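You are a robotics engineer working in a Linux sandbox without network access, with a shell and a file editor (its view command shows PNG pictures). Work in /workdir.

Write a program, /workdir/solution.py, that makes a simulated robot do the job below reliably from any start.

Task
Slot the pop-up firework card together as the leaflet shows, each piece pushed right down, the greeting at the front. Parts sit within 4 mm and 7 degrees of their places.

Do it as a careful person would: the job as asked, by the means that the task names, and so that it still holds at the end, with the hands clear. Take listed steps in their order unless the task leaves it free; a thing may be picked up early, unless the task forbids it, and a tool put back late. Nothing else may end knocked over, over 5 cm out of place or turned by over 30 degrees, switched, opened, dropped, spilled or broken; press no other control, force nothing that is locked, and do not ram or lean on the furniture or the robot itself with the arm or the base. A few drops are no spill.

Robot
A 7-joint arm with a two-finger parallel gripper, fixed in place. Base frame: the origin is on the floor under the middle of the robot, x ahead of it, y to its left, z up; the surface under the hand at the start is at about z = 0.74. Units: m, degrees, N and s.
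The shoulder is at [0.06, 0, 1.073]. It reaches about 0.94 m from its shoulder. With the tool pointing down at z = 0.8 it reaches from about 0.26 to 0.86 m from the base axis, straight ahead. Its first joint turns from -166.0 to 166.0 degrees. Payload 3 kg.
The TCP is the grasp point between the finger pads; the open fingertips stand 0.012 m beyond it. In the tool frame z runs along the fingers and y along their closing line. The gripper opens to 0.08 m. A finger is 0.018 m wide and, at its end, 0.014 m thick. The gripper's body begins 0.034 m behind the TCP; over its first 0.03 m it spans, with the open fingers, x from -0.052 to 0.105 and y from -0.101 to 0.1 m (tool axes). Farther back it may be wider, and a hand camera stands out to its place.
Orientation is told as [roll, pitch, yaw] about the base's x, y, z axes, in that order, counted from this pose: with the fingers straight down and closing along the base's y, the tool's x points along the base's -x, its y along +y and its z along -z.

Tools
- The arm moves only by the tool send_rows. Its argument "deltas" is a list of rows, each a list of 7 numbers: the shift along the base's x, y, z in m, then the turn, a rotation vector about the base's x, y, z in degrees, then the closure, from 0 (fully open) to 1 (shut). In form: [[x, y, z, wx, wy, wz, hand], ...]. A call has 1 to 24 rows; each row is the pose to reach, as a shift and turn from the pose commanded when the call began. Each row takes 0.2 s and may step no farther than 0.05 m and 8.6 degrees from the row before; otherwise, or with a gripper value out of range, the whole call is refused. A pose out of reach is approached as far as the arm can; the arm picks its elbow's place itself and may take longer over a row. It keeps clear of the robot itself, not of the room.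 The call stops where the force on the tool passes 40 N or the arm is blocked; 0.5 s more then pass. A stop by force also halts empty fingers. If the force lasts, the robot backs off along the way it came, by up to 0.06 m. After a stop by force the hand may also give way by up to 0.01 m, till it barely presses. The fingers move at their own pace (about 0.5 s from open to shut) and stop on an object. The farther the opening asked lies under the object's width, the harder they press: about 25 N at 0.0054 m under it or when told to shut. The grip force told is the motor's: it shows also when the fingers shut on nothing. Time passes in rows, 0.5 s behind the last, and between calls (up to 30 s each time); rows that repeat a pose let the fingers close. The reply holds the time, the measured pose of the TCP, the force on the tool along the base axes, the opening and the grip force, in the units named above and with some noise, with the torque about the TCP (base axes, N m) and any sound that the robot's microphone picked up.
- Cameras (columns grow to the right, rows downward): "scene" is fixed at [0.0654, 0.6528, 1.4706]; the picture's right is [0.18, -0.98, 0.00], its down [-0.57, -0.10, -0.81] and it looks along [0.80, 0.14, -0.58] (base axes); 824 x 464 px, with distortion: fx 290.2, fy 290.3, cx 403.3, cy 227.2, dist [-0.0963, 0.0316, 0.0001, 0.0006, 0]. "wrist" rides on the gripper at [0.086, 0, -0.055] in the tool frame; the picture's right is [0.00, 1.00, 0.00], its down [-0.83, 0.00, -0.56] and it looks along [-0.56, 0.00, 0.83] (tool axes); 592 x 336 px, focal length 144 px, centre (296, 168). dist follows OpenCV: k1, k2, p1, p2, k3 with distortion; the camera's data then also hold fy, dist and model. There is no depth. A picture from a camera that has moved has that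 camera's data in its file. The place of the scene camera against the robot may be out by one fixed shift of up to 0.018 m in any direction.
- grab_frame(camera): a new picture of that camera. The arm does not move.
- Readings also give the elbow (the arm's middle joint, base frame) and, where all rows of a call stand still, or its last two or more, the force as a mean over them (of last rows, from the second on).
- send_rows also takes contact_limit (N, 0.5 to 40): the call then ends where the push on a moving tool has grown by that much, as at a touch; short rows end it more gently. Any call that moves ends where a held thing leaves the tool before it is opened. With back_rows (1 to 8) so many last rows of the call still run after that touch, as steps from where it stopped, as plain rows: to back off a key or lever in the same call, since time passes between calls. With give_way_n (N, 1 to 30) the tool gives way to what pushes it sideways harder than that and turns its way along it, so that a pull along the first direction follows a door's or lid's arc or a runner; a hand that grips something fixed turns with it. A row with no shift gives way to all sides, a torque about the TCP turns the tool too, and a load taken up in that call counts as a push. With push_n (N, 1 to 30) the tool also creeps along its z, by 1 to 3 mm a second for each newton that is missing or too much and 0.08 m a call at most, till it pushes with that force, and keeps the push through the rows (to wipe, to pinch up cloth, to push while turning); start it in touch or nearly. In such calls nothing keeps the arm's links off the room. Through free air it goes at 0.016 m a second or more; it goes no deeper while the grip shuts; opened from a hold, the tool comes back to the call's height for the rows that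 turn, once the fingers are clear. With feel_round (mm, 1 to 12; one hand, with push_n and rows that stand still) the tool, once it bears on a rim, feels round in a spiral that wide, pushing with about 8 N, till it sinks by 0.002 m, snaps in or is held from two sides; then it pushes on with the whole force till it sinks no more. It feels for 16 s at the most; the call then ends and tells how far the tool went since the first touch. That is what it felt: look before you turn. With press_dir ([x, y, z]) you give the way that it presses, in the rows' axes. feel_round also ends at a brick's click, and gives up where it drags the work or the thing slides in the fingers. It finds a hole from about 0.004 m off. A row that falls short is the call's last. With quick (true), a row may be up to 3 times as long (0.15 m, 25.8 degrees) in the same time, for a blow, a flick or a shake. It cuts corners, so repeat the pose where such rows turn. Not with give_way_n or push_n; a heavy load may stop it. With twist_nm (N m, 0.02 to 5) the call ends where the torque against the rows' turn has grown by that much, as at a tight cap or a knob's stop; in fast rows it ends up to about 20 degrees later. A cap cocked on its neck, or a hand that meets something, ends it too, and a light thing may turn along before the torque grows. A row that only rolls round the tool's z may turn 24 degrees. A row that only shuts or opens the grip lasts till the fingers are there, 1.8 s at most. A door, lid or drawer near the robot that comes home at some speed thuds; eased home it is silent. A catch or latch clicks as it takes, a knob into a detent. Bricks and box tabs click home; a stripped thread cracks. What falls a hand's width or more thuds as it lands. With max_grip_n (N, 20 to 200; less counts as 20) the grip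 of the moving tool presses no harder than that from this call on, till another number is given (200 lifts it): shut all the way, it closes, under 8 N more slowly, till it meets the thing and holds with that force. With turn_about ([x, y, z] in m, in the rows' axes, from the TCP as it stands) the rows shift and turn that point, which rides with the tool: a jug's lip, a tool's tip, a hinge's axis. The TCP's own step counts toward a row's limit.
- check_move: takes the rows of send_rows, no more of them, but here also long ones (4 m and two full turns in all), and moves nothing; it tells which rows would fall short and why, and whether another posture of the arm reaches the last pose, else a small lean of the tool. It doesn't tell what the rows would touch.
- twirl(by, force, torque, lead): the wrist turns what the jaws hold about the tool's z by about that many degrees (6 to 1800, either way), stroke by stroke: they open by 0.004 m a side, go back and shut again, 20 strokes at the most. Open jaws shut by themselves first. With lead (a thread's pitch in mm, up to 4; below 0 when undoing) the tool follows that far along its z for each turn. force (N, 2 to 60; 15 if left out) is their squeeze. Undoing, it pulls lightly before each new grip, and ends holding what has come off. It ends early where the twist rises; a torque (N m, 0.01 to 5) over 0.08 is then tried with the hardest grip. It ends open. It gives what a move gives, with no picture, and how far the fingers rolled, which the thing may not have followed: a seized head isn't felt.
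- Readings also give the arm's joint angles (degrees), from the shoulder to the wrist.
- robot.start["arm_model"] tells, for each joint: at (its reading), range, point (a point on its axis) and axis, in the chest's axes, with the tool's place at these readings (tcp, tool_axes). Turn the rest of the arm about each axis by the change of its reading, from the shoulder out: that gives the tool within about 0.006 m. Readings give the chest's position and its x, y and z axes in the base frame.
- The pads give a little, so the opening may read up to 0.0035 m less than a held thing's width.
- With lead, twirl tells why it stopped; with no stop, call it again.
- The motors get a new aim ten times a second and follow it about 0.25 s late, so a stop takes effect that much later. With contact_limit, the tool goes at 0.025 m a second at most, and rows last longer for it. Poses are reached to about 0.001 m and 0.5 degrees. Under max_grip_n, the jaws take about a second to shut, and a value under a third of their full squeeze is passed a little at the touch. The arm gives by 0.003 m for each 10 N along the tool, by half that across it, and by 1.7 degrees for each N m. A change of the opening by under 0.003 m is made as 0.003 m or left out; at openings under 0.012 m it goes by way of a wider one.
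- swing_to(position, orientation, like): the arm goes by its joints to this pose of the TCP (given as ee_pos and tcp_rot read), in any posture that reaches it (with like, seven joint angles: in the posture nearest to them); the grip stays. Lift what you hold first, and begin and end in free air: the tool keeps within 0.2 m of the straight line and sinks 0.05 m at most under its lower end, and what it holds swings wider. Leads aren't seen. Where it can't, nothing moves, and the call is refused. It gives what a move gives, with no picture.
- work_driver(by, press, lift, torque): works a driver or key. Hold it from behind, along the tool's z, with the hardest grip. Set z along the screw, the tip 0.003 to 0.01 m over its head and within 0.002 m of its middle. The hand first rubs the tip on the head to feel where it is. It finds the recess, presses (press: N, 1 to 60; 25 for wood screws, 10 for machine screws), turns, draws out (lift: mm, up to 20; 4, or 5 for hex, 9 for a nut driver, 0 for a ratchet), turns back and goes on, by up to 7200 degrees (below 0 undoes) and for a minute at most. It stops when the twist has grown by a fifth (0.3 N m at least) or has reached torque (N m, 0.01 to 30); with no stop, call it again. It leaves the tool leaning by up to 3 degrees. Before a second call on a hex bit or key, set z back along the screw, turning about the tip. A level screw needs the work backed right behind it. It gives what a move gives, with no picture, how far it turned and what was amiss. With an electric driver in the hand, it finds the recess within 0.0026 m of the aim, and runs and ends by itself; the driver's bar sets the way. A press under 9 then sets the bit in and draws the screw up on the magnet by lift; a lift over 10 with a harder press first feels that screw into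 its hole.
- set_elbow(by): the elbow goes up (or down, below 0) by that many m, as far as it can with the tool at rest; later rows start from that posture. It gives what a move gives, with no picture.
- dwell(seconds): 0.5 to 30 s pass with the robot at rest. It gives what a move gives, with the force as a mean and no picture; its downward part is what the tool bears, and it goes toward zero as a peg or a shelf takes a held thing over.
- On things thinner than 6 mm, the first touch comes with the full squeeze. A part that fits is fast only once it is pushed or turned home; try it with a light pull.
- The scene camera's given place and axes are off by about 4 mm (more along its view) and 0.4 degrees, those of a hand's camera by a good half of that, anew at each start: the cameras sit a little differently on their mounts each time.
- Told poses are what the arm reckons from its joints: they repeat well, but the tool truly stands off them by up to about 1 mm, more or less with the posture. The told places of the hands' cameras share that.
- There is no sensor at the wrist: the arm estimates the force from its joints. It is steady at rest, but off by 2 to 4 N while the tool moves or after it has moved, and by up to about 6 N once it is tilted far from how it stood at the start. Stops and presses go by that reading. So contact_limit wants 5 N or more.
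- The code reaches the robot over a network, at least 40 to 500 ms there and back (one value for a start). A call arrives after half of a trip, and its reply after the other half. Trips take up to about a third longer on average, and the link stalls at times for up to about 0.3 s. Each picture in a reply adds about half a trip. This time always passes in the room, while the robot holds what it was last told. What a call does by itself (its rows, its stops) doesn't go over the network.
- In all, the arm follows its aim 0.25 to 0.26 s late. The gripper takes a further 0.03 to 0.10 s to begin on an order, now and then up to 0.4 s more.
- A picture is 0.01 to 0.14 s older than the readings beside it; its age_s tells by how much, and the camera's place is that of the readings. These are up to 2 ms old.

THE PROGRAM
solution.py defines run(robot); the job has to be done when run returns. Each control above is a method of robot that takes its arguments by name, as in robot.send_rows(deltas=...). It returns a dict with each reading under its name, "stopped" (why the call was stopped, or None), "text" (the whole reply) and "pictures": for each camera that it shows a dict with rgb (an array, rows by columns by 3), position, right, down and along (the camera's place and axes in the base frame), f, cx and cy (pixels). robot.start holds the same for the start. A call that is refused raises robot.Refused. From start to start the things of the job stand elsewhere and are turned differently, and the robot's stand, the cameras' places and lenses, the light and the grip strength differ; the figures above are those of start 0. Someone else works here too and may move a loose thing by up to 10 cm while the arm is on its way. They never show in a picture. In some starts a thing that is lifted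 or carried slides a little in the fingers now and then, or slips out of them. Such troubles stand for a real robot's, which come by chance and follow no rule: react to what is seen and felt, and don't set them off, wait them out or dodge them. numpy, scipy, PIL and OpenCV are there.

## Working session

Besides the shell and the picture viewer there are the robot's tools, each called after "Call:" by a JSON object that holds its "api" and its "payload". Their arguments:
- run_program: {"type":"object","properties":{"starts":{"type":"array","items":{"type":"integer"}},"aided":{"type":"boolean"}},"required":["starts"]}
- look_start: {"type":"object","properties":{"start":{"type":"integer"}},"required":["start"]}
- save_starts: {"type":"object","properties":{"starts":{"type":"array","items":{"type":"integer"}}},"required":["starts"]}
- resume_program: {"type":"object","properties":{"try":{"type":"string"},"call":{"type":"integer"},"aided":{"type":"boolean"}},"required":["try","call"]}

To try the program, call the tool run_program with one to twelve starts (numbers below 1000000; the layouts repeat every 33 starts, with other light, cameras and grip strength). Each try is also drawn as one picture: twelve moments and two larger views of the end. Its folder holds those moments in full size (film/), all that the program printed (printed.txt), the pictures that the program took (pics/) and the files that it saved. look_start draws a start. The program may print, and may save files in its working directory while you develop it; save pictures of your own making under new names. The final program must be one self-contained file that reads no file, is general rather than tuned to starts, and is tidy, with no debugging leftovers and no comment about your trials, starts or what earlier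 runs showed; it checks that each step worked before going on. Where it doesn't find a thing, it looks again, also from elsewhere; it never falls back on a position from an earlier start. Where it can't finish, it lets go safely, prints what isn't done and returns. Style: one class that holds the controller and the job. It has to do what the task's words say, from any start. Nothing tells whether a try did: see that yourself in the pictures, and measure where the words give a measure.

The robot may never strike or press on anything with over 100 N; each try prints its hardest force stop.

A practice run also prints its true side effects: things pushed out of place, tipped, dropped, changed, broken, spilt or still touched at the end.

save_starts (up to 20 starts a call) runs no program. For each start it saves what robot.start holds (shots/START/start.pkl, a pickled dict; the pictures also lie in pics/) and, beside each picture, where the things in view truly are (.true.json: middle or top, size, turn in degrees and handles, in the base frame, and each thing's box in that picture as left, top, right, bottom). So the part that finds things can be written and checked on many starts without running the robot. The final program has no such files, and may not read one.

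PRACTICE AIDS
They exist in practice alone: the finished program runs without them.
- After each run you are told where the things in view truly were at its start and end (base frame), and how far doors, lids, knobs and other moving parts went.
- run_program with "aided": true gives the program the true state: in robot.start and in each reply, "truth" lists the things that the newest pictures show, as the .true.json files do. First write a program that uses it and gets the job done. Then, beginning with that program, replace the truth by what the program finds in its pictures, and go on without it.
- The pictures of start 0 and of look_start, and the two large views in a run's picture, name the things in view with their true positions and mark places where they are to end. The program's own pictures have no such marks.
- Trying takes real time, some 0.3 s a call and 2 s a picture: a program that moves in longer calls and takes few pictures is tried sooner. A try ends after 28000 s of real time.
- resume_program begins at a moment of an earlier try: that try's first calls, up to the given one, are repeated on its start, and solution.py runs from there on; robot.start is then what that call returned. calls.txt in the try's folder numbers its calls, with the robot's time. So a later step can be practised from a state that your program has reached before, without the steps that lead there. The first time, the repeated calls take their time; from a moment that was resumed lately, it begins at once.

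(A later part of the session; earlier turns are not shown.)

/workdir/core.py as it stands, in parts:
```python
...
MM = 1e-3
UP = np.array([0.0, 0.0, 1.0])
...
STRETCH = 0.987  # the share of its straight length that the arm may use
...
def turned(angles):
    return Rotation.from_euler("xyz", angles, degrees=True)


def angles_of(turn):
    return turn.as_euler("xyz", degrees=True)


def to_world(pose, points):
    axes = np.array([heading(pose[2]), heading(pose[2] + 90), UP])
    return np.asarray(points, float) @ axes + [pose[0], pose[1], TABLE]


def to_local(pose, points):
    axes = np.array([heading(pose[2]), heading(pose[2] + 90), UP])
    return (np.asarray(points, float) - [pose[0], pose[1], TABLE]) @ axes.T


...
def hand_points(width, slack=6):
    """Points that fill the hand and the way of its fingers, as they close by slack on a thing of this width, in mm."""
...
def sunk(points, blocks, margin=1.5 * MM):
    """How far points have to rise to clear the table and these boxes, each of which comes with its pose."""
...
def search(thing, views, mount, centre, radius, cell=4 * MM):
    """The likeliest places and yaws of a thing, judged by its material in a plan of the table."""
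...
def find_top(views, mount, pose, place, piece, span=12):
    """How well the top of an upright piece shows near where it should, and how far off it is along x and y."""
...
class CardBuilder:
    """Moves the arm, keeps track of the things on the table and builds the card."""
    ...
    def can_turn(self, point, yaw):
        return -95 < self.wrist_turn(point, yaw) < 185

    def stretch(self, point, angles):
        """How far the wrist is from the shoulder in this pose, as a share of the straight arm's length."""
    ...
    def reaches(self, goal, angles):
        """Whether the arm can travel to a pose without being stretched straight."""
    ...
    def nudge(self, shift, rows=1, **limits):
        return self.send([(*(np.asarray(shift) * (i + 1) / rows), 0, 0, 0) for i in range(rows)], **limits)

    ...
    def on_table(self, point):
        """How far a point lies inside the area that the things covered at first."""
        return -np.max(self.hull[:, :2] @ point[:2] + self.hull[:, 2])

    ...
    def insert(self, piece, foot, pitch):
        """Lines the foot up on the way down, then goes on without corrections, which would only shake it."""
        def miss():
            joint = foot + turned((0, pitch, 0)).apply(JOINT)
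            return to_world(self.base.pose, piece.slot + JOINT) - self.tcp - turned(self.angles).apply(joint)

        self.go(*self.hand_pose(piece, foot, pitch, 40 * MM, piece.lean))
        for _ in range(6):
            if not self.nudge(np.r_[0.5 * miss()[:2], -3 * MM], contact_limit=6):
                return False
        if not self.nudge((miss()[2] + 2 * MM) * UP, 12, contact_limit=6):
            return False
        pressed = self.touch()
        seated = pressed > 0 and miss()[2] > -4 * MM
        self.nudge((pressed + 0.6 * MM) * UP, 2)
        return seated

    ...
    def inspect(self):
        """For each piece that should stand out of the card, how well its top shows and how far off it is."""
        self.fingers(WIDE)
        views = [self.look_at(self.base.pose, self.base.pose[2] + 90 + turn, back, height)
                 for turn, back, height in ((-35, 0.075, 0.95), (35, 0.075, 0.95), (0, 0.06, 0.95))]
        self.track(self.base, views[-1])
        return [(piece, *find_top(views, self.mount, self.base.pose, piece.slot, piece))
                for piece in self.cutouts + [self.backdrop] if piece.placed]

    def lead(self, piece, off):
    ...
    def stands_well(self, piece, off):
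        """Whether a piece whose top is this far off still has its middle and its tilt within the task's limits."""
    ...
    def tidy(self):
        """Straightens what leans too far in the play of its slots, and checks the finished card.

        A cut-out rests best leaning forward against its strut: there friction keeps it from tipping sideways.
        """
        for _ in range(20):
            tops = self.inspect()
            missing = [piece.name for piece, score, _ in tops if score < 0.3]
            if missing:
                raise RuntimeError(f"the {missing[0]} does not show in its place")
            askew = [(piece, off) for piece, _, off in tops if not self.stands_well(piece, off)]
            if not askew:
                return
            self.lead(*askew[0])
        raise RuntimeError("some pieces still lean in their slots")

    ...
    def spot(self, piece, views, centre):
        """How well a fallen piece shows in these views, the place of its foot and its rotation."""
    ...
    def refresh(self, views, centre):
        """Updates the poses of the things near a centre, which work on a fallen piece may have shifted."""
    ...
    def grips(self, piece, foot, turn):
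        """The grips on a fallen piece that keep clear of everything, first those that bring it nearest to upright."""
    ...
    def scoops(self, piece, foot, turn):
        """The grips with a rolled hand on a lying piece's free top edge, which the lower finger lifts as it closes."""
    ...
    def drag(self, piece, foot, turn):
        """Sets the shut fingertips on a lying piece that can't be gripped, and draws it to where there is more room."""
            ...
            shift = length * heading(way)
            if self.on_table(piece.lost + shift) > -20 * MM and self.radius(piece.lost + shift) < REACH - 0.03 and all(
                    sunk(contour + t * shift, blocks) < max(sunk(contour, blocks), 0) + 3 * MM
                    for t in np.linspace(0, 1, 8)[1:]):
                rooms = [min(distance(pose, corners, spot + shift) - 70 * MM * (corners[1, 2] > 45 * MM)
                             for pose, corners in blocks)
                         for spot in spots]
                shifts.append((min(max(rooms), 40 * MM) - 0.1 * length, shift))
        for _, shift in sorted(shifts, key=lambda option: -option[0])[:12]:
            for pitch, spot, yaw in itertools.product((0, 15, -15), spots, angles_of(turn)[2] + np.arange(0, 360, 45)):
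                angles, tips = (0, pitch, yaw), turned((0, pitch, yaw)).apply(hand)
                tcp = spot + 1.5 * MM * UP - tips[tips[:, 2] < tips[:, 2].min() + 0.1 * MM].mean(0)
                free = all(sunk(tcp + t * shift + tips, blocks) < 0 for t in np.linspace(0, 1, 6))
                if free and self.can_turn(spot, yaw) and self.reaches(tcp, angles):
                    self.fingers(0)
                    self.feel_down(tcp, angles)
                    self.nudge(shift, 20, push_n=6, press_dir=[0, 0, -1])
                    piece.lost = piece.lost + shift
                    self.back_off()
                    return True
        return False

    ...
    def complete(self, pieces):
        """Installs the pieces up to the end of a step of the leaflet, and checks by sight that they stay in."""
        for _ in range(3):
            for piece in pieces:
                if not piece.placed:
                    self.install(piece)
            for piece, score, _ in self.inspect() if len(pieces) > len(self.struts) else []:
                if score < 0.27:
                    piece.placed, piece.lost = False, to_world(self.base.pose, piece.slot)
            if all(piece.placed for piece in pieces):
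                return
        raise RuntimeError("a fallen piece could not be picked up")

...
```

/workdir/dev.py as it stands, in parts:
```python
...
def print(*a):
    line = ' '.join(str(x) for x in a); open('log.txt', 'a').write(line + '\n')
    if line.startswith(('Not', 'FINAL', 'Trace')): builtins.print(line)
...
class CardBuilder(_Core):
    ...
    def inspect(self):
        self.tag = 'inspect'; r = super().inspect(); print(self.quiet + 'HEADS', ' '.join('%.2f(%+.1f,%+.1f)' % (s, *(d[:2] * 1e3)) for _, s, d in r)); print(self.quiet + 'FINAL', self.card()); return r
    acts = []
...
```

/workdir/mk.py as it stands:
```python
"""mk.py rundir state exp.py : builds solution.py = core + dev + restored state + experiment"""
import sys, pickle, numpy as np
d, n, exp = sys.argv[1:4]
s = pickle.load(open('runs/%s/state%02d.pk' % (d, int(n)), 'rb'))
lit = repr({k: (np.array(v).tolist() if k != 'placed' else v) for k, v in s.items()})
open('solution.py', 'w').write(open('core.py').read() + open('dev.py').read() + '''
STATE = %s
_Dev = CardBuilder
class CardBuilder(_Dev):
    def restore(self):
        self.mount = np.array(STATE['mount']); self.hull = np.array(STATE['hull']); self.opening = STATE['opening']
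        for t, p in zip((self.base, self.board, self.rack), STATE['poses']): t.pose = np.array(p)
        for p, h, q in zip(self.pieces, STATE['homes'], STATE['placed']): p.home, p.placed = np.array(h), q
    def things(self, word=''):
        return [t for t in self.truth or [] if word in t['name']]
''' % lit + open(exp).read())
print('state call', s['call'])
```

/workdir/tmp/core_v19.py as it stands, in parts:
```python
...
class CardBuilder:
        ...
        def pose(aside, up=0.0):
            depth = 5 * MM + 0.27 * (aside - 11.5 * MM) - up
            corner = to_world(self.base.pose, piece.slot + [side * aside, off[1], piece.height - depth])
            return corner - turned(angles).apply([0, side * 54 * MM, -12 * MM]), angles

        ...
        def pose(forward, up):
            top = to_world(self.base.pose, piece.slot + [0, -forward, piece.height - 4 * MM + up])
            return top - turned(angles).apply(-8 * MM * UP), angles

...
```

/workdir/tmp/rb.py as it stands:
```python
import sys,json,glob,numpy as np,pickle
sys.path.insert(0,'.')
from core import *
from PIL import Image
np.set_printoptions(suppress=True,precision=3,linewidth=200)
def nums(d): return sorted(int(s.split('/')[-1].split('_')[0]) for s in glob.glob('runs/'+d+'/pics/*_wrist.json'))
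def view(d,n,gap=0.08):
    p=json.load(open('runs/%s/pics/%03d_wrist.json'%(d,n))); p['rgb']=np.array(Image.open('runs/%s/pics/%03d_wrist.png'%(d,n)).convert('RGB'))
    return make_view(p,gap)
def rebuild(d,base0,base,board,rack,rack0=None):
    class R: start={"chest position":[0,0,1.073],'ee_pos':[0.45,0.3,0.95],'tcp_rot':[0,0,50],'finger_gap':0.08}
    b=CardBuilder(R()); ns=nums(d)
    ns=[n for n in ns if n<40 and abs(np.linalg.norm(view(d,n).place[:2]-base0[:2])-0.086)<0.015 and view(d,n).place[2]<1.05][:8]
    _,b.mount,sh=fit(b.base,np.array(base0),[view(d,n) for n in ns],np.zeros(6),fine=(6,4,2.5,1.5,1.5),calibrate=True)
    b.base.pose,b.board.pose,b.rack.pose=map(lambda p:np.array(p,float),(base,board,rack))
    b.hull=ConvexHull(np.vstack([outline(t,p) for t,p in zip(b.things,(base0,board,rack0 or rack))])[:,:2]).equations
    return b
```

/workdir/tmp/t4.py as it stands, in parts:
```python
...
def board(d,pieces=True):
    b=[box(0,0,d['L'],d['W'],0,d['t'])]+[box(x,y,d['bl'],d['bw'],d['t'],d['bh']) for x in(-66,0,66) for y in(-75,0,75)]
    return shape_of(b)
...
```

View /workdir/tmp/a.png

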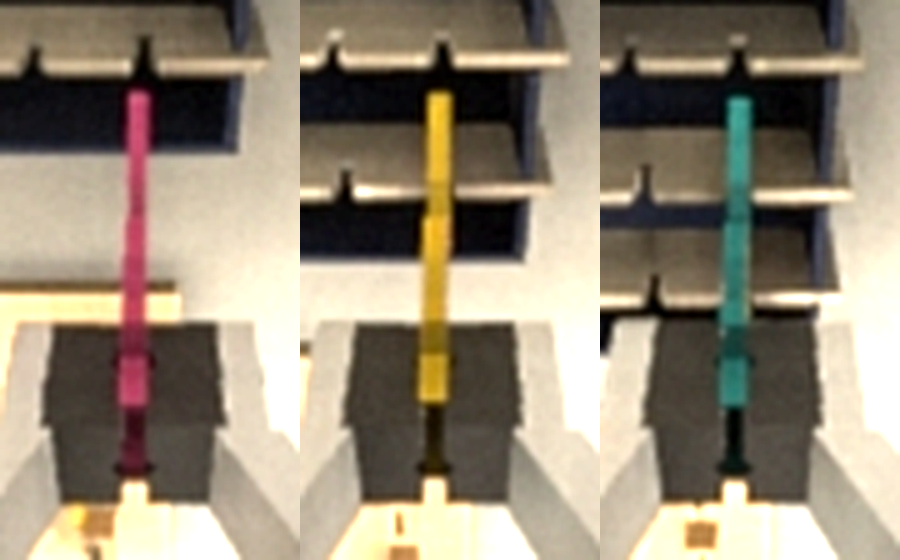

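```bash
cd /workdir && cat core.py > solution.py && cat >> solution.py <<'E'

def run(robot):
    np.set_printoptions(suppress=True, precision=1)
    b = CardBuilder(robot); b.opening = 0; pose = [0.5793, 0.2742, -46.2]
    def show():
        o = robot.grab_frame(camera='wrist')
        print(to_local(pose, b.tcp) * 1e3, b.state['wrist_force'], [(t['name'][:5], (to_local(pose, t['centre']) * 1e3).round().tolist(), t['tilt']) for t in o['truth'] if abs(to_local(pose, t['centre'])[0] - 0.05) < 0.03])
    show()
    for _ in range(5):
        b.nudge(-4 * MM * UP, 2, contact_limit=6); show()
E
```

```text
(no output)
```

Call:
{"api": "resume_program", "payload": {"try": "068_start114", "call": 234, "aided": true}}

```text
start 114: the program ran to its end; ended at 317 s after 11 calls; force stops 0; side effects: pu burst02 is still touched; picture: runs/069_start114/film.png
truly, at the start (base frame, m): pop-up card base middle [0.577, 0.272, 0.765], turned 80.0 degrees; slotted card strut middle [0.719, 0.174, 0.763], turned 48.0 degrees; slotted card strut middle [0.764, 0.134, 0.763], turned 48.0 degrees; slotted card strut middle [0.809, 0.094, 0.763], turned 48.0 degrees; short firework cut-out middle [0.381, 0.456, 0.781], turned -47.0 degrees; short firework cut-out middle [0.426, 0.408, 0.781], turned -47.0 degrees; short firework cut-out middle [0.336, 0.504, 0.781], turned -47.0 degrees; medium firework cut-out middle [0.481, 0.46, 0.794], turned -47.0 degrees; medium firework cut-out middle [0.39, 0.556, 0.794], turned -47.0 degrees; medium firework cut-out middle [0.436, 0.508, 0.794], turned -47.0 degrees; tall firework cut-out middle [0.446, 0.609, 0.807], turned -47.0 degrees; tall firework cut-out middle [0.537, 0.513, 0.807], turned -47.0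 degrees; tall firework cut-out middle [0.491, 0.561, 0.807], turned -47.0 degrees; night sky backdrop middle [0.846, 0.225, 0.818], turned -42.0 degrees; strut board middle [0.791, 0.164, 0.751], turned -42.0 degrees
truly, at the end (base frame, m): pop-up card base middle [0.579, 0.273, 0.765], turned -46.0 degrees; slotted card strut middle [0.551, 0.302, 0.776], turned 44.0 degrees; slotted card strut middle [0.579, 0.273, 0.776], turned 44.0 degrees; slotted card strut middle [0.607, 0.245, 0.776], turned 44.0 degrees; short firework cut-out middle [0.523, 0.275, 0.798], turned -46.0 degrees; short firework cut-out middle [0.55, 0.246, 0.798], turned -46.0 degrees; short firework cut-out middle [0.58, 0.216, 0.81], turned -46.0 degrees; medium firework cut-out middle [0.479, 0.459, 0.794], turned -47.0 degrees; medium firework cut-out middle [0.389, 0.555, 0.794], turned -47.0 degrees; medium firework cut-out middle [0.434, 0.507, 0.794], turned -47.0 degrees; tall firework cut-out middle [0.443, 0.606, 0.807], turned -47.0 degrees; tall firework cut-out middle [0.534, 0.51, 0.807], turned -47.0 degrees; tall firework cut-out middle [0.488, 0.558, 0.807], turned -47.0 degrees; night sky backdrop middle [0.846, 0.225, 0.818], turned -42.0 degrees; strut board middle [0.791, 0.164, 0.751], turned -42.0 degrees; cut-out board middle [0.434, 0.507, 0.751], turned -47.0 degrees
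[ 39.2 -40.  113.7] [-1.3, 0.3, 0.7] [('slott', [41.0, -1.0, 36.0], 0), ('short', [42.0, -40.0, 88.0], 5)]
[ 39.2 -39.9 110.5] [-1.0, -1.3, 0.8] [('slott', [41.0, -1.0, 36.0], 0), ('short', [42.0, -40.0, 84.0], 5)]
[ 39.4 -39.3 106.1] [-1.3, -0.8, 0.0] [('slott', [40.0, -0.0, 36.0], 0), ('short', [42.0, -39.0, 80.0], 5)]
[ 39.4 -39.3 102.4] [-0.4, -1.2, 1.1] [('slott', [40.0, -0.0, 36.0], 0), ('short', [42.0, -40.0, 76.0], 5)]
[ 39.5 -39.4  98.1] [-0.3, -0.8, 1.0] [('slott', [40.0, -0.0, 36.0], 0), ('short', [42.0, -40.0, 72.0], 5)]
[ 39.5 -39.3  96.6] [-1.5, -0.8, 5.6] [('slott', [40.0, -0.0, 36.0], 2), ('short', [42.0, -40.0, 70.0], 5)]
```

```bash
cd /workdir && python3 - <<'E'
import glob,re,numpy as np
np.set_printoptions(suppress=True,precision=2,linewidth=200)
rows={}
for f in glob.glob('/workdir/runs/0[56]*/log.txt'):
    cur=None; rec=False
    for l in open(f):
        if ' clock ' in l: cur=l.split()[1] if 'strut' in l else l.split()[0]; rec=False
        if l.startswith('! seek'): rec=True
        m=re.search(r'insert True off \[(.*?)\]',l)
        if m: rows.setdefault((cur if not rec else 'rec'),[]).append([float(x) for x in m.group(1).split()])
for k,r in rows.items():
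    r=np.array(r); print(k,len(r),np.percentile(r[:,2],[0,1,10,50,90,99,100]))
E
cat core.py > solution.py && cat >> solution.py <<'E'

def run(robot):
    np.set_printoptions(suppress=True, precision=1)
    b = CardBuilder(robot); b.opening = 0; pose = [0.5793, 0.2742, -46.2]
    o = robot.grab_frame(camera='wrist')
    print(to_local(pose, b.tcp) * 1e3, b.state['wrist_force'], b.state['finger_gap'], [(t['name'][:5], (to_local(pose, t['centre']) * 1e3).round().tolist(), t['tilt']) for t in o['truth'] if abs(to_local(pose, t['centre'])[0] - 0.05) < 0.03])
E
```

```text
strut 84 [-1.8  -0.89 -0.3   0.2   0.87  1.12  1.2 ]
short 95 [-0.4  -0.4  -0.1   0.4   1.2   1.52  1.9 ]
medium 87 [-0.6  -0.26  0.    0.6   1.3   1.51  1.6 ]
tall 83 [-0.7  -0.37 -0.1   0.5   1.28  1.5   1.5 ]
backdrop 19 [0.1  0.1  0.18 0.9  1.2  1.2  1.2 ]
rec 68 [-3.1  -1.49 -0.13  0.7   1.8   2.56  3.5 ]
```

Call:
{"api": "resume_program", "payload": {"try": "068_start114", "call": 239, "aided": true}}

```text
start 114: the program ran to its end; ended at 317 s after 1 calls; force stops 0; side effects: pu burst02 is still touched; picture: runs/070_start114/film.png
truly, at the start (base frame, m): pop-up card base middle [0.577, 0.272, 0.765], turned 80.0 degrees; slotted card strut middle [0.719, 0.174, 0.763], turned 48.0 degrees; slotted card strut middle [0.764, 0.134, 0.763], turned 48.0 degrees; slotted card strut middle [0.809, 0.094, 0.763], turned 48.0 degrees; short firework cut-out middle [0.381, 0.456, 0.781], turned -47.0 degrees; short firework cut-out middle [0.426, 0.408, 0.781], turned -47.0 degrees; short firework cut-out middle [0.336, 0.504, 0.781], turned -47.0 degrees; medium firework cut-out middle [0.481, 0.46, 0.794], turned -47.0 degrees; medium firework cut-out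 middle [0.39, 0.556, 0.794], turned -47.0 degrees; medium firework cut-out middle [0.436, 0.508, 0.794], turned -47.0 degrees; tall firework cut-out middle [0.446, 0.609, 0.807], turned -47.0 degrees; tall firework cut-out middle [0.537, 0.513, 0.807], turned -47.0 degrees; tall firework cut-out middle [0.491, 0.561, 0.807], turned -47.0 degrees; night sky backdrop middle [0.846, 0.225, 0.818], turned -42.0 degrees; strut board middle [0.791, 0.164, 0.751], turned -42.0 degrees
truly, at the end (base frame, m): pop-up card base middle [0.579, 0.273, 0.765], turned -46.0 degrees; slotted card strut middle [0.551, 0.302, 0.776], turned 44.0 degrees; slotted card strut middle [0.579, 0.274, 0.776], turned 44.0 degrees; slotted card strut middle [0.607, 0.245, 0.776], turned 44.0 degrees; short firework cut-out middle [0.523, 0.275, 0.798], turned -46.0 degrees; short firework cut-out middle [0.551, 0.246, 0.798], turned -46.0 degrees; short firework cut-out middle [0.58, 0.217, 0.81], turned -46.0 degrees; medium firework cut-out middle [0.479, 0.459, 0.794], turned -47.0 degrees; medium firework cut-out middle [0.389, 0.555, 0.794], turned -47.0 degrees; medium firework cut-out middle [0.434, 0.507, 0.794], turned -47.0 degrees; tall firework cut-out middle [0.443, 0.606, 0.807], turned -47.0 degrees; tall firework cut-out middle [0.534, 0.51, 0.807], turned -47.0 degrees; tall firework cut-out middle [0.488, 0.558, 0.807], turned -47.0 degrees; night sky backdrop middle [0.846, 0.225, 0.818], turned -42.0 degrees; strut board middle [0.791, 0.164, 0.751], turned -42.0 degrees; cut-out board middle [0.434, 0.507, 0.751], turned -47.0 degrees
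[ 39.  -39.4  96.2] [-0.1, -1.5, 3.6] 0.0025 [('slott', [40.0, -0.0, 36.0], 2), ('short', [42.0, -39.0, 70.0], 5)]
```

```bash
cd /workdir && cat runs/0[56]*/log.txt | grep '^ lead' | awk '{print $NF}' | sort | uniq -c; cat > tmp/t2.py <<'E'
from rb import *
d='068_start116'
b=rebuild(d,[0.473,0.362,152],[0.475,0.364,-39],[0.341,0.593,-38.3],[0.727,0.22,-27]); print(b.mount)
for p in b.pieces[:4]: p.placed=True
for p,x in zip(b.cutouts,(0,66,-66,66,-66,0,-66,66,0)): p.home[0]=x*MM
p=b.cutouts[1]; p.lost=np.array([0.393,0.423,0.756])
vs=[view(d,n) for n in (249,251,254,256,258,260)]
b.refresh(vs,p.lost)
sc,foot,turn=b.spot(p,vs,p.lost); p.lost=foot+turn.apply(p.height/2*UP)
L=turned((0,0,b.base.pose[2])).inv()
print(sc,to_local(b.base.pose,foot)*1e3,(L*turn).as_matrix().T, to_local(b.base.pose,np.r_[b.board.pose[:2],0])*1e3)
print(len(b.grips(p,foot,turn)),len(b.scoops(p,foot,turn)), b.on_table(p.lost))
b.robot=None
pickle.dump((b,foot,turn),open('tmp/s116.pk','wb'))
E
python3 tmp/t2.py; grep -n -v send_rows runs/068_start116/calls.txt | sed -n 24,45p | cut -d: -f2 | tr '\n' ';'
```

```text
      1 False
     25 True
[-0.002  0.     0.007 -0.117  0.04   0.272]
0.569091873321252 [-131.685   -5.87    10.742] [[ 0.137 -0.021 -0.99 ]
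 [-0.008  1.    -0.022]
 [ 0.991  0.01   0.137]] [-248.592   94.368 -740.   ]
0 0 0.06121193135771519
108 157.7 s grab_frame;116 172.0 s grab_frame;139 196.1 s grab_frame;147 210.8 s grab_frame;171 236.7 s grab_frame;181 249.6 s grab_frame;203 271.7 s grab_frame;216 289.9 s grab_frame;218 292.0 s grab_frame;220 294.2 s grab_frame;222 296.5 s grab_frame;224 298.8 s grab_frame;226 301.1 s grab_frame;231 313.1 s grab_frame;241 326.6 s grab_frame;264 352.1 s grab_frame;266 354.8 s grab_frame;268 356.7 s grab_frame;272 361.8 s grab_frame;274 363.9 s grab_frame;276 366.2 s grab_frame;278 368.5 s grab_frame;
```

```bash
cd /workdir && cat > tmp/t3.py <<'E'
from rb import *
b,foot,turn=pickle.load(open('tmp/s116.pk','rb')); piece=b.cutouts[1]
blocks, hand, contour = b.blocks(), hand_points(0, 1), foot + turn.apply(piece.contour[:, 0])
spot=contour[np.argmax(contour[:, 2] - 0.1 * np.linalg.norm(contour - piece.lost, axis=1))]
print(to_local(b.base.pose,spot)*1e3)
for pitch in (0,15,-15,30):
    o=[]
    for yaw in b.base.pose[2]+np.arange(0,360,30):
        tips=turned((0,pitch,yaw)).apply(hand); tcp = spot + 1.5 * MM * UP - tips[tips[:, 2] < tips[:, 2].min() + 0.1 * MM].mean(0)
        o.append(round(sunk(tcp+tips,blocks)*1e3) if b.can_turn(spot,yaw) else None)
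    print(pitch,o)
print('grip head by faces')
c=foot+turn.apply([0,0,0.046])
for roll in (0,12,-12,25,-25):
  for pitch in (-20,0,20,30,40):
    o=[]
    for yaw in b.base.pose[2]+np.array([0,180]):
        ax=turned((roll,0,yaw))*turned((0,pitch,0))
        o.append([round(sunk(c+ax.apply([0,0,h*MM])+ax.apply(hand_points(3)),blocks)*1e3) for h in (4,12,18,22)])
    print(roll,pitch,o)
E
python3 tmp/t3.py
```

```text
[-86.641  -5.043  32.874]
0 [11, 11, 11, 11, 11, 11, 11, 11, 11, 11, None, None]
15 [24, 20, 10, 1, 12, 12, 1, 12, 14, 20, None, None]
-15 [1, 12, 14, 20, 26, 29, 26, 20, 10, 1, None, None]
30 [39, 24, 9, 0, 9, 7, 13, 7, 13, 24, None, None]
grip head by faces
0 -20 [[24, 20, 22, 19], [57, 49, 41, 37]]
0 0 [[36, 28, 22, 18], [36, 28, 22, 18]]
0 20 [[57, 49, 41, 37], [24, 20, 22, 19]]
0 30 [[68, 57, 52, 45], [49, 49, 51, 47]]
0 40 [[79, 68, 59, 55], [69, 69, 71, 68]]
12 -20 [[29, 20, 14, 10], [50, 41, 35, 32]]
12 0 [[44, 34, 28, 25], [29, 21, 16, 12]]
12 20 [[63, 56, 48, 44], [17, 41, 43, 39]]
12 30 [[76, 64, 59, 52], [71, 71, 72, 69]]
12 40 [[87, 76, 65, 62], [91, 91, 92, 89]]
-12 -20 [[17, 41, 43, 39], [63, 56, 48, 44]]
-12 0 [[29, 21, 16, 10], [44, 34, 28, 25]]
-12 20 [[50, 41, 33, 30], [29, 20, 14, 10]]
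-12 30 [[61, 51, 44, 37], [18, 11, 3, -2]]
-12 40 [[72, 62, 52, 49], [49, 49, 50, 47]]
25 -20 [[35, 22, 17, 14], [58, 51, 48, 45]]
25 0 [[50, 39, 34, 30], [27, 20, 11, 7]]
25 20 [[71, 65, 54, 50], [18, 62, 64, 61]]
25 30 [[85, 72, 67, 57], [95, 95, 96, 93]]
25 40 [[95, 85, 73, 70], [113, 113, 115, 112]]
-25 -20 [[19, 62, 64, 61], [71, 65, 54, 50]]
-25 0 [[27, 20, 11, 7], [50, 39, 34, 30]]
-25 20 [[44, 36, 28, 24], [35, 22, 17, 14]]
-25 30 [[56, 50, 42, 39], [21, 15, 8, 5]]
-25 40 [[70, 61, 57, 54], [30, 24, 20, 17]]
```

```bash
cd /workdir && cp core.py tmp/core_v28.py && python3 - <<'E'
s=open('core.py').read()
def rep(a,b):
    global s
    assert s.count(a)==1,a; s=s.replace(a,b)
rep("(miss()[2] + 2 * MM) * UP, 12","(miss()[2] + 3 * MM) * UP, 12")
rep("seated = pressed > 0 and miss()[2] > -4 * MM","seated = pressed > 0 and miss()[2] > -2.5 * MM")
rep('''        """For each piece that should stand out of the card, how well its top shows and how far off it is."""
''','''        """Tells how far off the tops of the pieces in the card are; one beyond its slot's play counts as fallen."""
''')
rep('''        return [(piece, *find_top(views, self.mount, self.base.pose, piece.slot, piece))
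                for piece in self.cutouts + [self.backdrop] if piece.placed]
''','''        tops = []
        for piece in self.cutouts + [self.backdrop]:
            if piece.placed:
                score, off = find_top(views, self.mount, self.base.pose, piece.slot, piece)
                if score > 0.27 and np.linalg.norm(off) < 3 * MM + 0.1 * piece.height:
                    tops.append((piece, off))
                else:
                    piece.placed, piece.lost = False, to_world(self.base.pose, piece.slot)
        return tops
''')
rep('''        for _ in range(20):
            tops = self.inspect()
            missing = [piece.name for piece, score, _ in tops if score < 0.3]
            if missing:
                raise RuntimeError(f"the {missing[0]} does not show in its place")
            askew = [(piece, off) for piece, _, off in tops if not self.stands_well(piece, off)]
            if not askew:
''','''        for _ in range(20):
            askew = [(piece, off) for piece, off in self.complete(self.pieces) if not self.stands_well(piece, off)]
            if not askew:
''')
rep('''        """Installs the pieces up to the end of a step of the leaflet, and checks by sight that they stay in."""
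''','''        """Installs the pieces up to the end of a step of the leaflet, and gives what a check by sight finds."""
''')
rep('''            for piece, score, _ in self.inspect() if len(pieces) > len(self.struts) else []:
                if score < 0.27:
                    piece.placed, piece.lost = False, to_world(self.base.pose, piece.slot)
            if all(piece.placed for piece in pieces):
                return
''','''            tops = self.inspect() if len(pieces) > len(self.struts) else []
            if all(piece.placed for piece in pieces):
                return tops
''')
rep('''        for _, shift in sorted(shifts, key=lambda option: -option[0])[:12]:
            for pitch, spot, yaw in itertools.product((0, 15, -15), spots, angles_of(turn)[2] + np.arange(0, 360, 45)):
                angles, tips = (0, pitch, yaw), turned((0, pitch, yaw)).apply(hand)
                tcp = spot + 1.5 * MM * UP - tips[tips[:, 2] < tips[:, 2].min() + 0.1 * MM].mean(0)
                free = all(sunk(tcp + t * shift + tips, blocks) < 0 for t in np.linspace(0, 1, 6))
                if free and self.can_turn(spot, yaw) and self.reaches(tcp, angles):
''','''        touches = []
        for pitch, spot, yaw in itertools.product((0, 15, -15, 21, -21, 28, -28), spots, range(0, 360, 15)):
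            angles = (0, pitch, angles_of(turn)[2] + yaw)
            tips = turned(angles).apply(hand)
            tcp = spot + 1.5 * MM * UP - tips[tips[:, 2] < tips[:, 2].min() + 0.1 * MM].mean(0)
            if self.can_turn(spot, angles[2]) and sunk(tcp + tips, blocks) < 0:
                touches.append((tcp, angles, tcp + tips))
        for _, shift in sorted(shifts, key=lambda option: -option[0])[:30]:
            for tcp, angles, body in touches:
                free = all(sunk(body + t * shift, blocks) < 0 for t in np.linspace(1, 0, 6, endpoint=False))
                if free and self.reaches(tcp, angles):
''')
open('core.py','w').write(s)
d=open('dev.py').read()
a="' '.join('%.2f(%+.1f,%+.1f)' % (s, *(d[:2] * 1e3)) for _, s, d in r))"
assert a in d
d=d.replace(a,"' '.join('(%+.1f,%+.1f)' % (*(d[:2] * 1e3),) for _, d in r)); [print('! fallen', p.name) for p in was if not p.placed]").replace("self.tag = 'inspect'; r =","self.tag = 'inspect'; was = [p for p in self.pieces if p.placed]; r =")
open('dev.py','w').write(d)
E
cat > tmp/t4.py <<'E'
from rb import *
import time
b,foot,turn=pickle.load(open('tmp/s116.pk','rb')); piece=b.cutouts[1]
b.reaches=lambda t,a: b.stretch(t,a)<STRETCH
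b.fingers=b.back_off=lambda *a:0
b.feel_down=lambda t,a:print('touch',to_local(b.base.pose,t)*1e3,a[1],a[2]-b.base.pose[2])
b.nudge=lambda s,*a,**k:print('shift',turned((0,0,-b.base.pose[2])).apply(s)*1e3)
t=time.time(); print(b.drag(piece,foot,turn),time.time()-t)
import os
pickle.dump(dict(mount=b.mount,poses=[t.pose for t in b.things],homes=[p.home for p in b.pieces],placed=[p.placed for p in b.pieces],hull=b.hull,opening=0.08,call=216),open('runs/068_start116/state04.pk','wb'))
E
python3 tmp/t4.py; cat tmp/stress.py; cat tmp/ev.py | head -20
```

```text
touch [-82.564  -4.589  48.802] 21 186.3652336071131
shift [-69.921 -38.872   0.   ]
True 1.0609056949615479

_Dev = CardBuilder
_print = print
def print(*a): open('log.txt', 'a').write(' '.join(str(x) for x in a) + '\n')
class CardBuilder(_Dev):
    fuse = None
    def send(self, rows, **k):
        if self.held and self.fuse is not None and self.held.lost is None and not self.tag.startswith('insert'):
            if self.fuse < len(rows):
                n, self.fuse = self.fuse, None
                rows = [[*map(float, r), 1.0 if i < n else 0.9] for i, r in enumerate(list(rows)[:n + 3])]
                self.state = self.robot.send_rows(deltas=rows); self.state = self.robot.send_rows(deltas=[[0, 0, 0, 0, 0, 0, 0.9]] * 2); self.calls += 2
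                piece, self.held = self.held, None; piece.lost = self.tcp; self.opening = 0.008
                print('! DROP', piece.name, 'call', self.calls + self.n, 'v', self.n, (to_local(self.base.pose, self.tcp) * 1e3).round())
                raise LookupError('dropped')
            self.fuse -= len(rows)
        return super().send(rows, **k)
    def take(self, piece):
        self.fuse = int(self.rng.integers(3, 23 if piece is self.backdrop else 31)) if self.rng.random() < SHARE.get(piece.name.split()[0], 0.4) else None
        return super().take(piece)
    failed = []
    def complete(self, pieces):
        pieces = [p for p in pieces if p.name not in self.failed]
        try: super().complete(pieces)
        except (RuntimeError, self.robot.Refused) as e:
            print('! ERROR', e)
            if self.held:
                self.held.lost = self.tcp; self.rise(1.0); self.travel(to_world(self.board.pose, [-150, 60, 200] * np.array(MM)), self.angles, 1.0)
            self.let_go(0.02)
            for p in pieces:
                if not p.placed and p.lost is not None:
                    print('! FAILED', p.name); self.failed.append(p.name)
                    if p in self.struts: self.failed += [q.name for q in self.pieces[3:] if q.slot[0] == p.slot[0] or q is self.backdrop]
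    def tidy(self): self.inspect()
    def run(self):
        self.rng = np.random.default_rng(int(abs(self.tcp[0] * 1e4)) + int(self.robot.start['pictures']['wrist']['rgb'].sum() % 1000)); super().run()
SHARE = {'short': 0.15, 'medium': 0.5, 'tall': 0.6, 'backdrop': 1}
from ds import *
import time
from multiprocessing import Pool
cv2.setNumThreads(1)
def one(c):
    b,piece,views,ps=setup(c); t0=time.process_time()
    if hasattr(b,'spot'): score,foot,turn=b.spot(piece,views,c['centre'])
    else:
        score,foot,turn=max([(s*(1.3 if sign.upright else 1),f,t) for sign in piece.signs for s,f,t in [find_loose(views,b.mount,sign,c['centre'],b.twins(piece,sign))]],key=lambda f:f[0])
    m=foot+turn.apply(piece.height/2*UP); tilt=np.degrees(np.arccos(np.clip(turn.apply(UP)[2],-1,1)))
    return score,np.linalg.norm(m-c['truth']['centre'])*1e3,tilt,time.process_time()-t0,np.r_[to_local(b.base.pose,m),np.degrees(np.arcsin(abs(turn.apply([1,0,0])[2])))/1e3]
if __name__=='__main__':
    cases=pickle.load(open('cases.pk','rb')); sel=eval('lambda c:'+(sys.argv[1] if len(sys.argv)>1 else 'True')); cases=[c for c in cases if sel(c)]
    res=Pool(2).map(one,cases,1); thr=float(os.environ.get('T',0.3))
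    good=[]
    for c,(s,e,t,dt,m) in zip(cases,res):
        dtl=min(abs(t-c['truth']['tilt']),abs(180-t-c['truth']['tilt']) if c['index']==12 else 999)
        ok=e<5 and dtl<12
        if ok: good.append((s,e,dtl))
        if c['far']>0.13 and s<thr: continue
```

```bash
cd /workdir && sed -i 's/    def things(self, word=.*/    def seen(self, word=""):/' mk.py && cat > tmp/e20.py <<'E'
    def build(self):
        self.restore(); self.cutouts[1].lost = np.array([0.393, 0.423, 0.756])
        self.complete(self.pieces[:6])
E
python3 mk.py 068_start116 4 tmp/e20.py
```

```text
state call 216
```

Call:
{"api": "resume_program", "payload": {"try": "068_start116", "call": 215}}

```text
start 116: the program ran to its end; ended at 706 s after 283 calls; force stops 0; side effects: none; picture: runs/071_start116/film.png
truly, at the start (base frame, m): pop-up card base middle [0.473, 0.362, 0.765], turned 152.0 degrees; slotted card strut middle [0.655, 0.213, 0.763], turned 63.0 degrees; slotted card strut middle [0.708, 0.185, 0.763], turned 63.0 degrees; slotted card strut middle [0.761, 0.157, 0.763], turned 63.0 degrees; short firework cut-out middle [0.295, 0.535, 0.781], turned -38.0 degrees; short firework cut-out middle [0.347, 0.494, 0.781], turned -38.0 degrees; short firework cut-out middle [0.244, 0.576, 0.781], turned -38.0 degrees; medium firework cut-out middle [0.394, 0.553, 0.794], turned -38.0 degrees; medium firework cut-out middle [0.29, 0.635, 0.794], turned -38.0 degrees; medium firework cut-out middle [0.342, 0.594, 0.794], turned -38.0 degrees; tall firework cut-out middle [0.337, 0.695, 0.807], turned -38.0 degrees; tall firework cut-out middle [0.441, 0.614, 0.807], turned -38.0 degrees; tall firework cut-out middle [0.389, 0.654, 0.807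], turned -38.0 degrees; night sky backdrop middle [0.764, 0.294, 0.818], turned -27.0 degrees; cut-out board middle [0.342, 0.594, 0.751], turned -38.0 degrees
truly, at the end (base frame, m): pop-up card base middle [0.475, 0.364, 0.765], turned -39.0 degrees; slotted card strut middle [0.443, 0.389, 0.776], turned 51.0 degrees; slotted card strut middle [0.475, 0.364, 0.776], turned 51.0 degrees; slotted card strut middle [0.506, 0.339, 0.776], turned 51.0 degrees; short firework cut-out middle [0.419, 0.358, 0.798], turned -39.0 degrees; short firework cut-out middle [0.45, 0.334, 0.798], turned -39.0 degrees; short firework cut-out middle [0.481, 0.308, 0.798], turned -39.0 degrees; medium firework cut-out middle [0.381, 0.555, 0.794], turned -42.0 degrees; medium firework cut-out middle [0.282, 0.643, 0.794], turned -42.0 degrees; medium firework cut-out middle [0.331, 0.599, 0.794], turned -42.0 degrees; tall firework cut-out middle [0.334, 0.701, 0.807], turned -42.0 degrees; tall firework cut-out middle [0.432, 0.613, 0.807], turned -42.0 degrees; tall firework cut-out middle [0.383, 0.657, 0.807], turned -42.0 degrees; night sky backdrop middle [0.764, 0.293, 0.818], turned -27.0 degrees; cut-out board middle [0.331, 0.599, 0.751], turned -42.0 degrees; strut board middle [0.727, 0.22, 0.751], turned -27.0 degrees
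```

```bash
cd /workdir && grep -v '^  track\|loose' runs/071_start116/log.txt | cut -c1-200 | head -50
```

```text
! seek v5 c14 0.55 [-101.   -5.   15.] yaw -11 roll 82 tilt 82
!  drag True [-52. -60.   0.]
! seek v17 c60 0.68 [-110.  -21.    1.] yaw 82 roll 3 tilt 90
!  drag True [-52. -29.   0.]
! untwist seek short yellow cut-out [107.2, 2.1, -44.7, 137.1, 2.8, 41.4, 77.3]
! seek v23 c95 0.70 [-155.  -56.    1.] yaw 61 roll 0 tilt 90
   STOP stopped in row 8: the force on the tool changed by as much as was aske [0.327 0.402 0.754] [-0.7, -1.3, 0.5]
!  grip w35 rp 0,9 ok
! seek v29 c146 0.69 [-454.   17.    1.] yaw -2 roll 0 tilt 90
! untwist grip [63.7, 38.7, 25.8, 85.1, -18.6, 60.5, -160.4]
!  grip w35 rp 0,-19 stands ok
! untwist seek short yellow cut-out [53.0, 27.0, 33.9, 106.1, -18.9, 52.3, -63.0]
! untwist seek short yellow cut-out [55.4, 16.3, 23.4, 122.0, -9.5, 43.5, -15.9]
! untwist seek short yellow cut-out [48.3, 23.3, 28.3, 113.1, -14.8, 47.5, -65.6]
! untwist seek short yellow cut-out [52.2, 31.0, 26.8, 100.9, -17.2, 52.1, -114.2]
! seek v35 c201 0.54 [-389.    6.   32.] yaw -72 roll 0 tilt 0
! untwist grip [50.6, 36.4, 35.2, 92.6, -23.7, 58.5, -157.2]
!  grip w3 rp 0,0 ready ok
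   slide [-0.57 -0.41  0.06]
   insert True off [ 0. -0.  0.] [-0.4 -0.2 -0.1] [0.4, 0.4, 1.4]
short teal cut-out clock 652.8 call 238
   slide [0.01 0.44 0.19]
   insert True off [-0.3  0.2  0.3] [0.2 0.3 0.2] [0.9, 0.7, 1.4]
 HEADS (-0.9,+2.1) (-0.7,+2.5) (-1.0,+1.6)
 FINAL 
cpu 30.684669029
```

```bash
cd /workdir && cp core.py tmp/core_v29.py && sed -i "s/^SHARE = .*/SHARE = {'short': 0.45, 'medium': 0.45, 'tall': 0.45, 'backdrop': 0.6, 'left': 0.2, 'middle': 0.2, 'right': 0.2}/" tmp/stress.py && cat core.py dev.py tmp/stress.py > solution.py && python3 -c "import solution"
```

```text
(no output)
```

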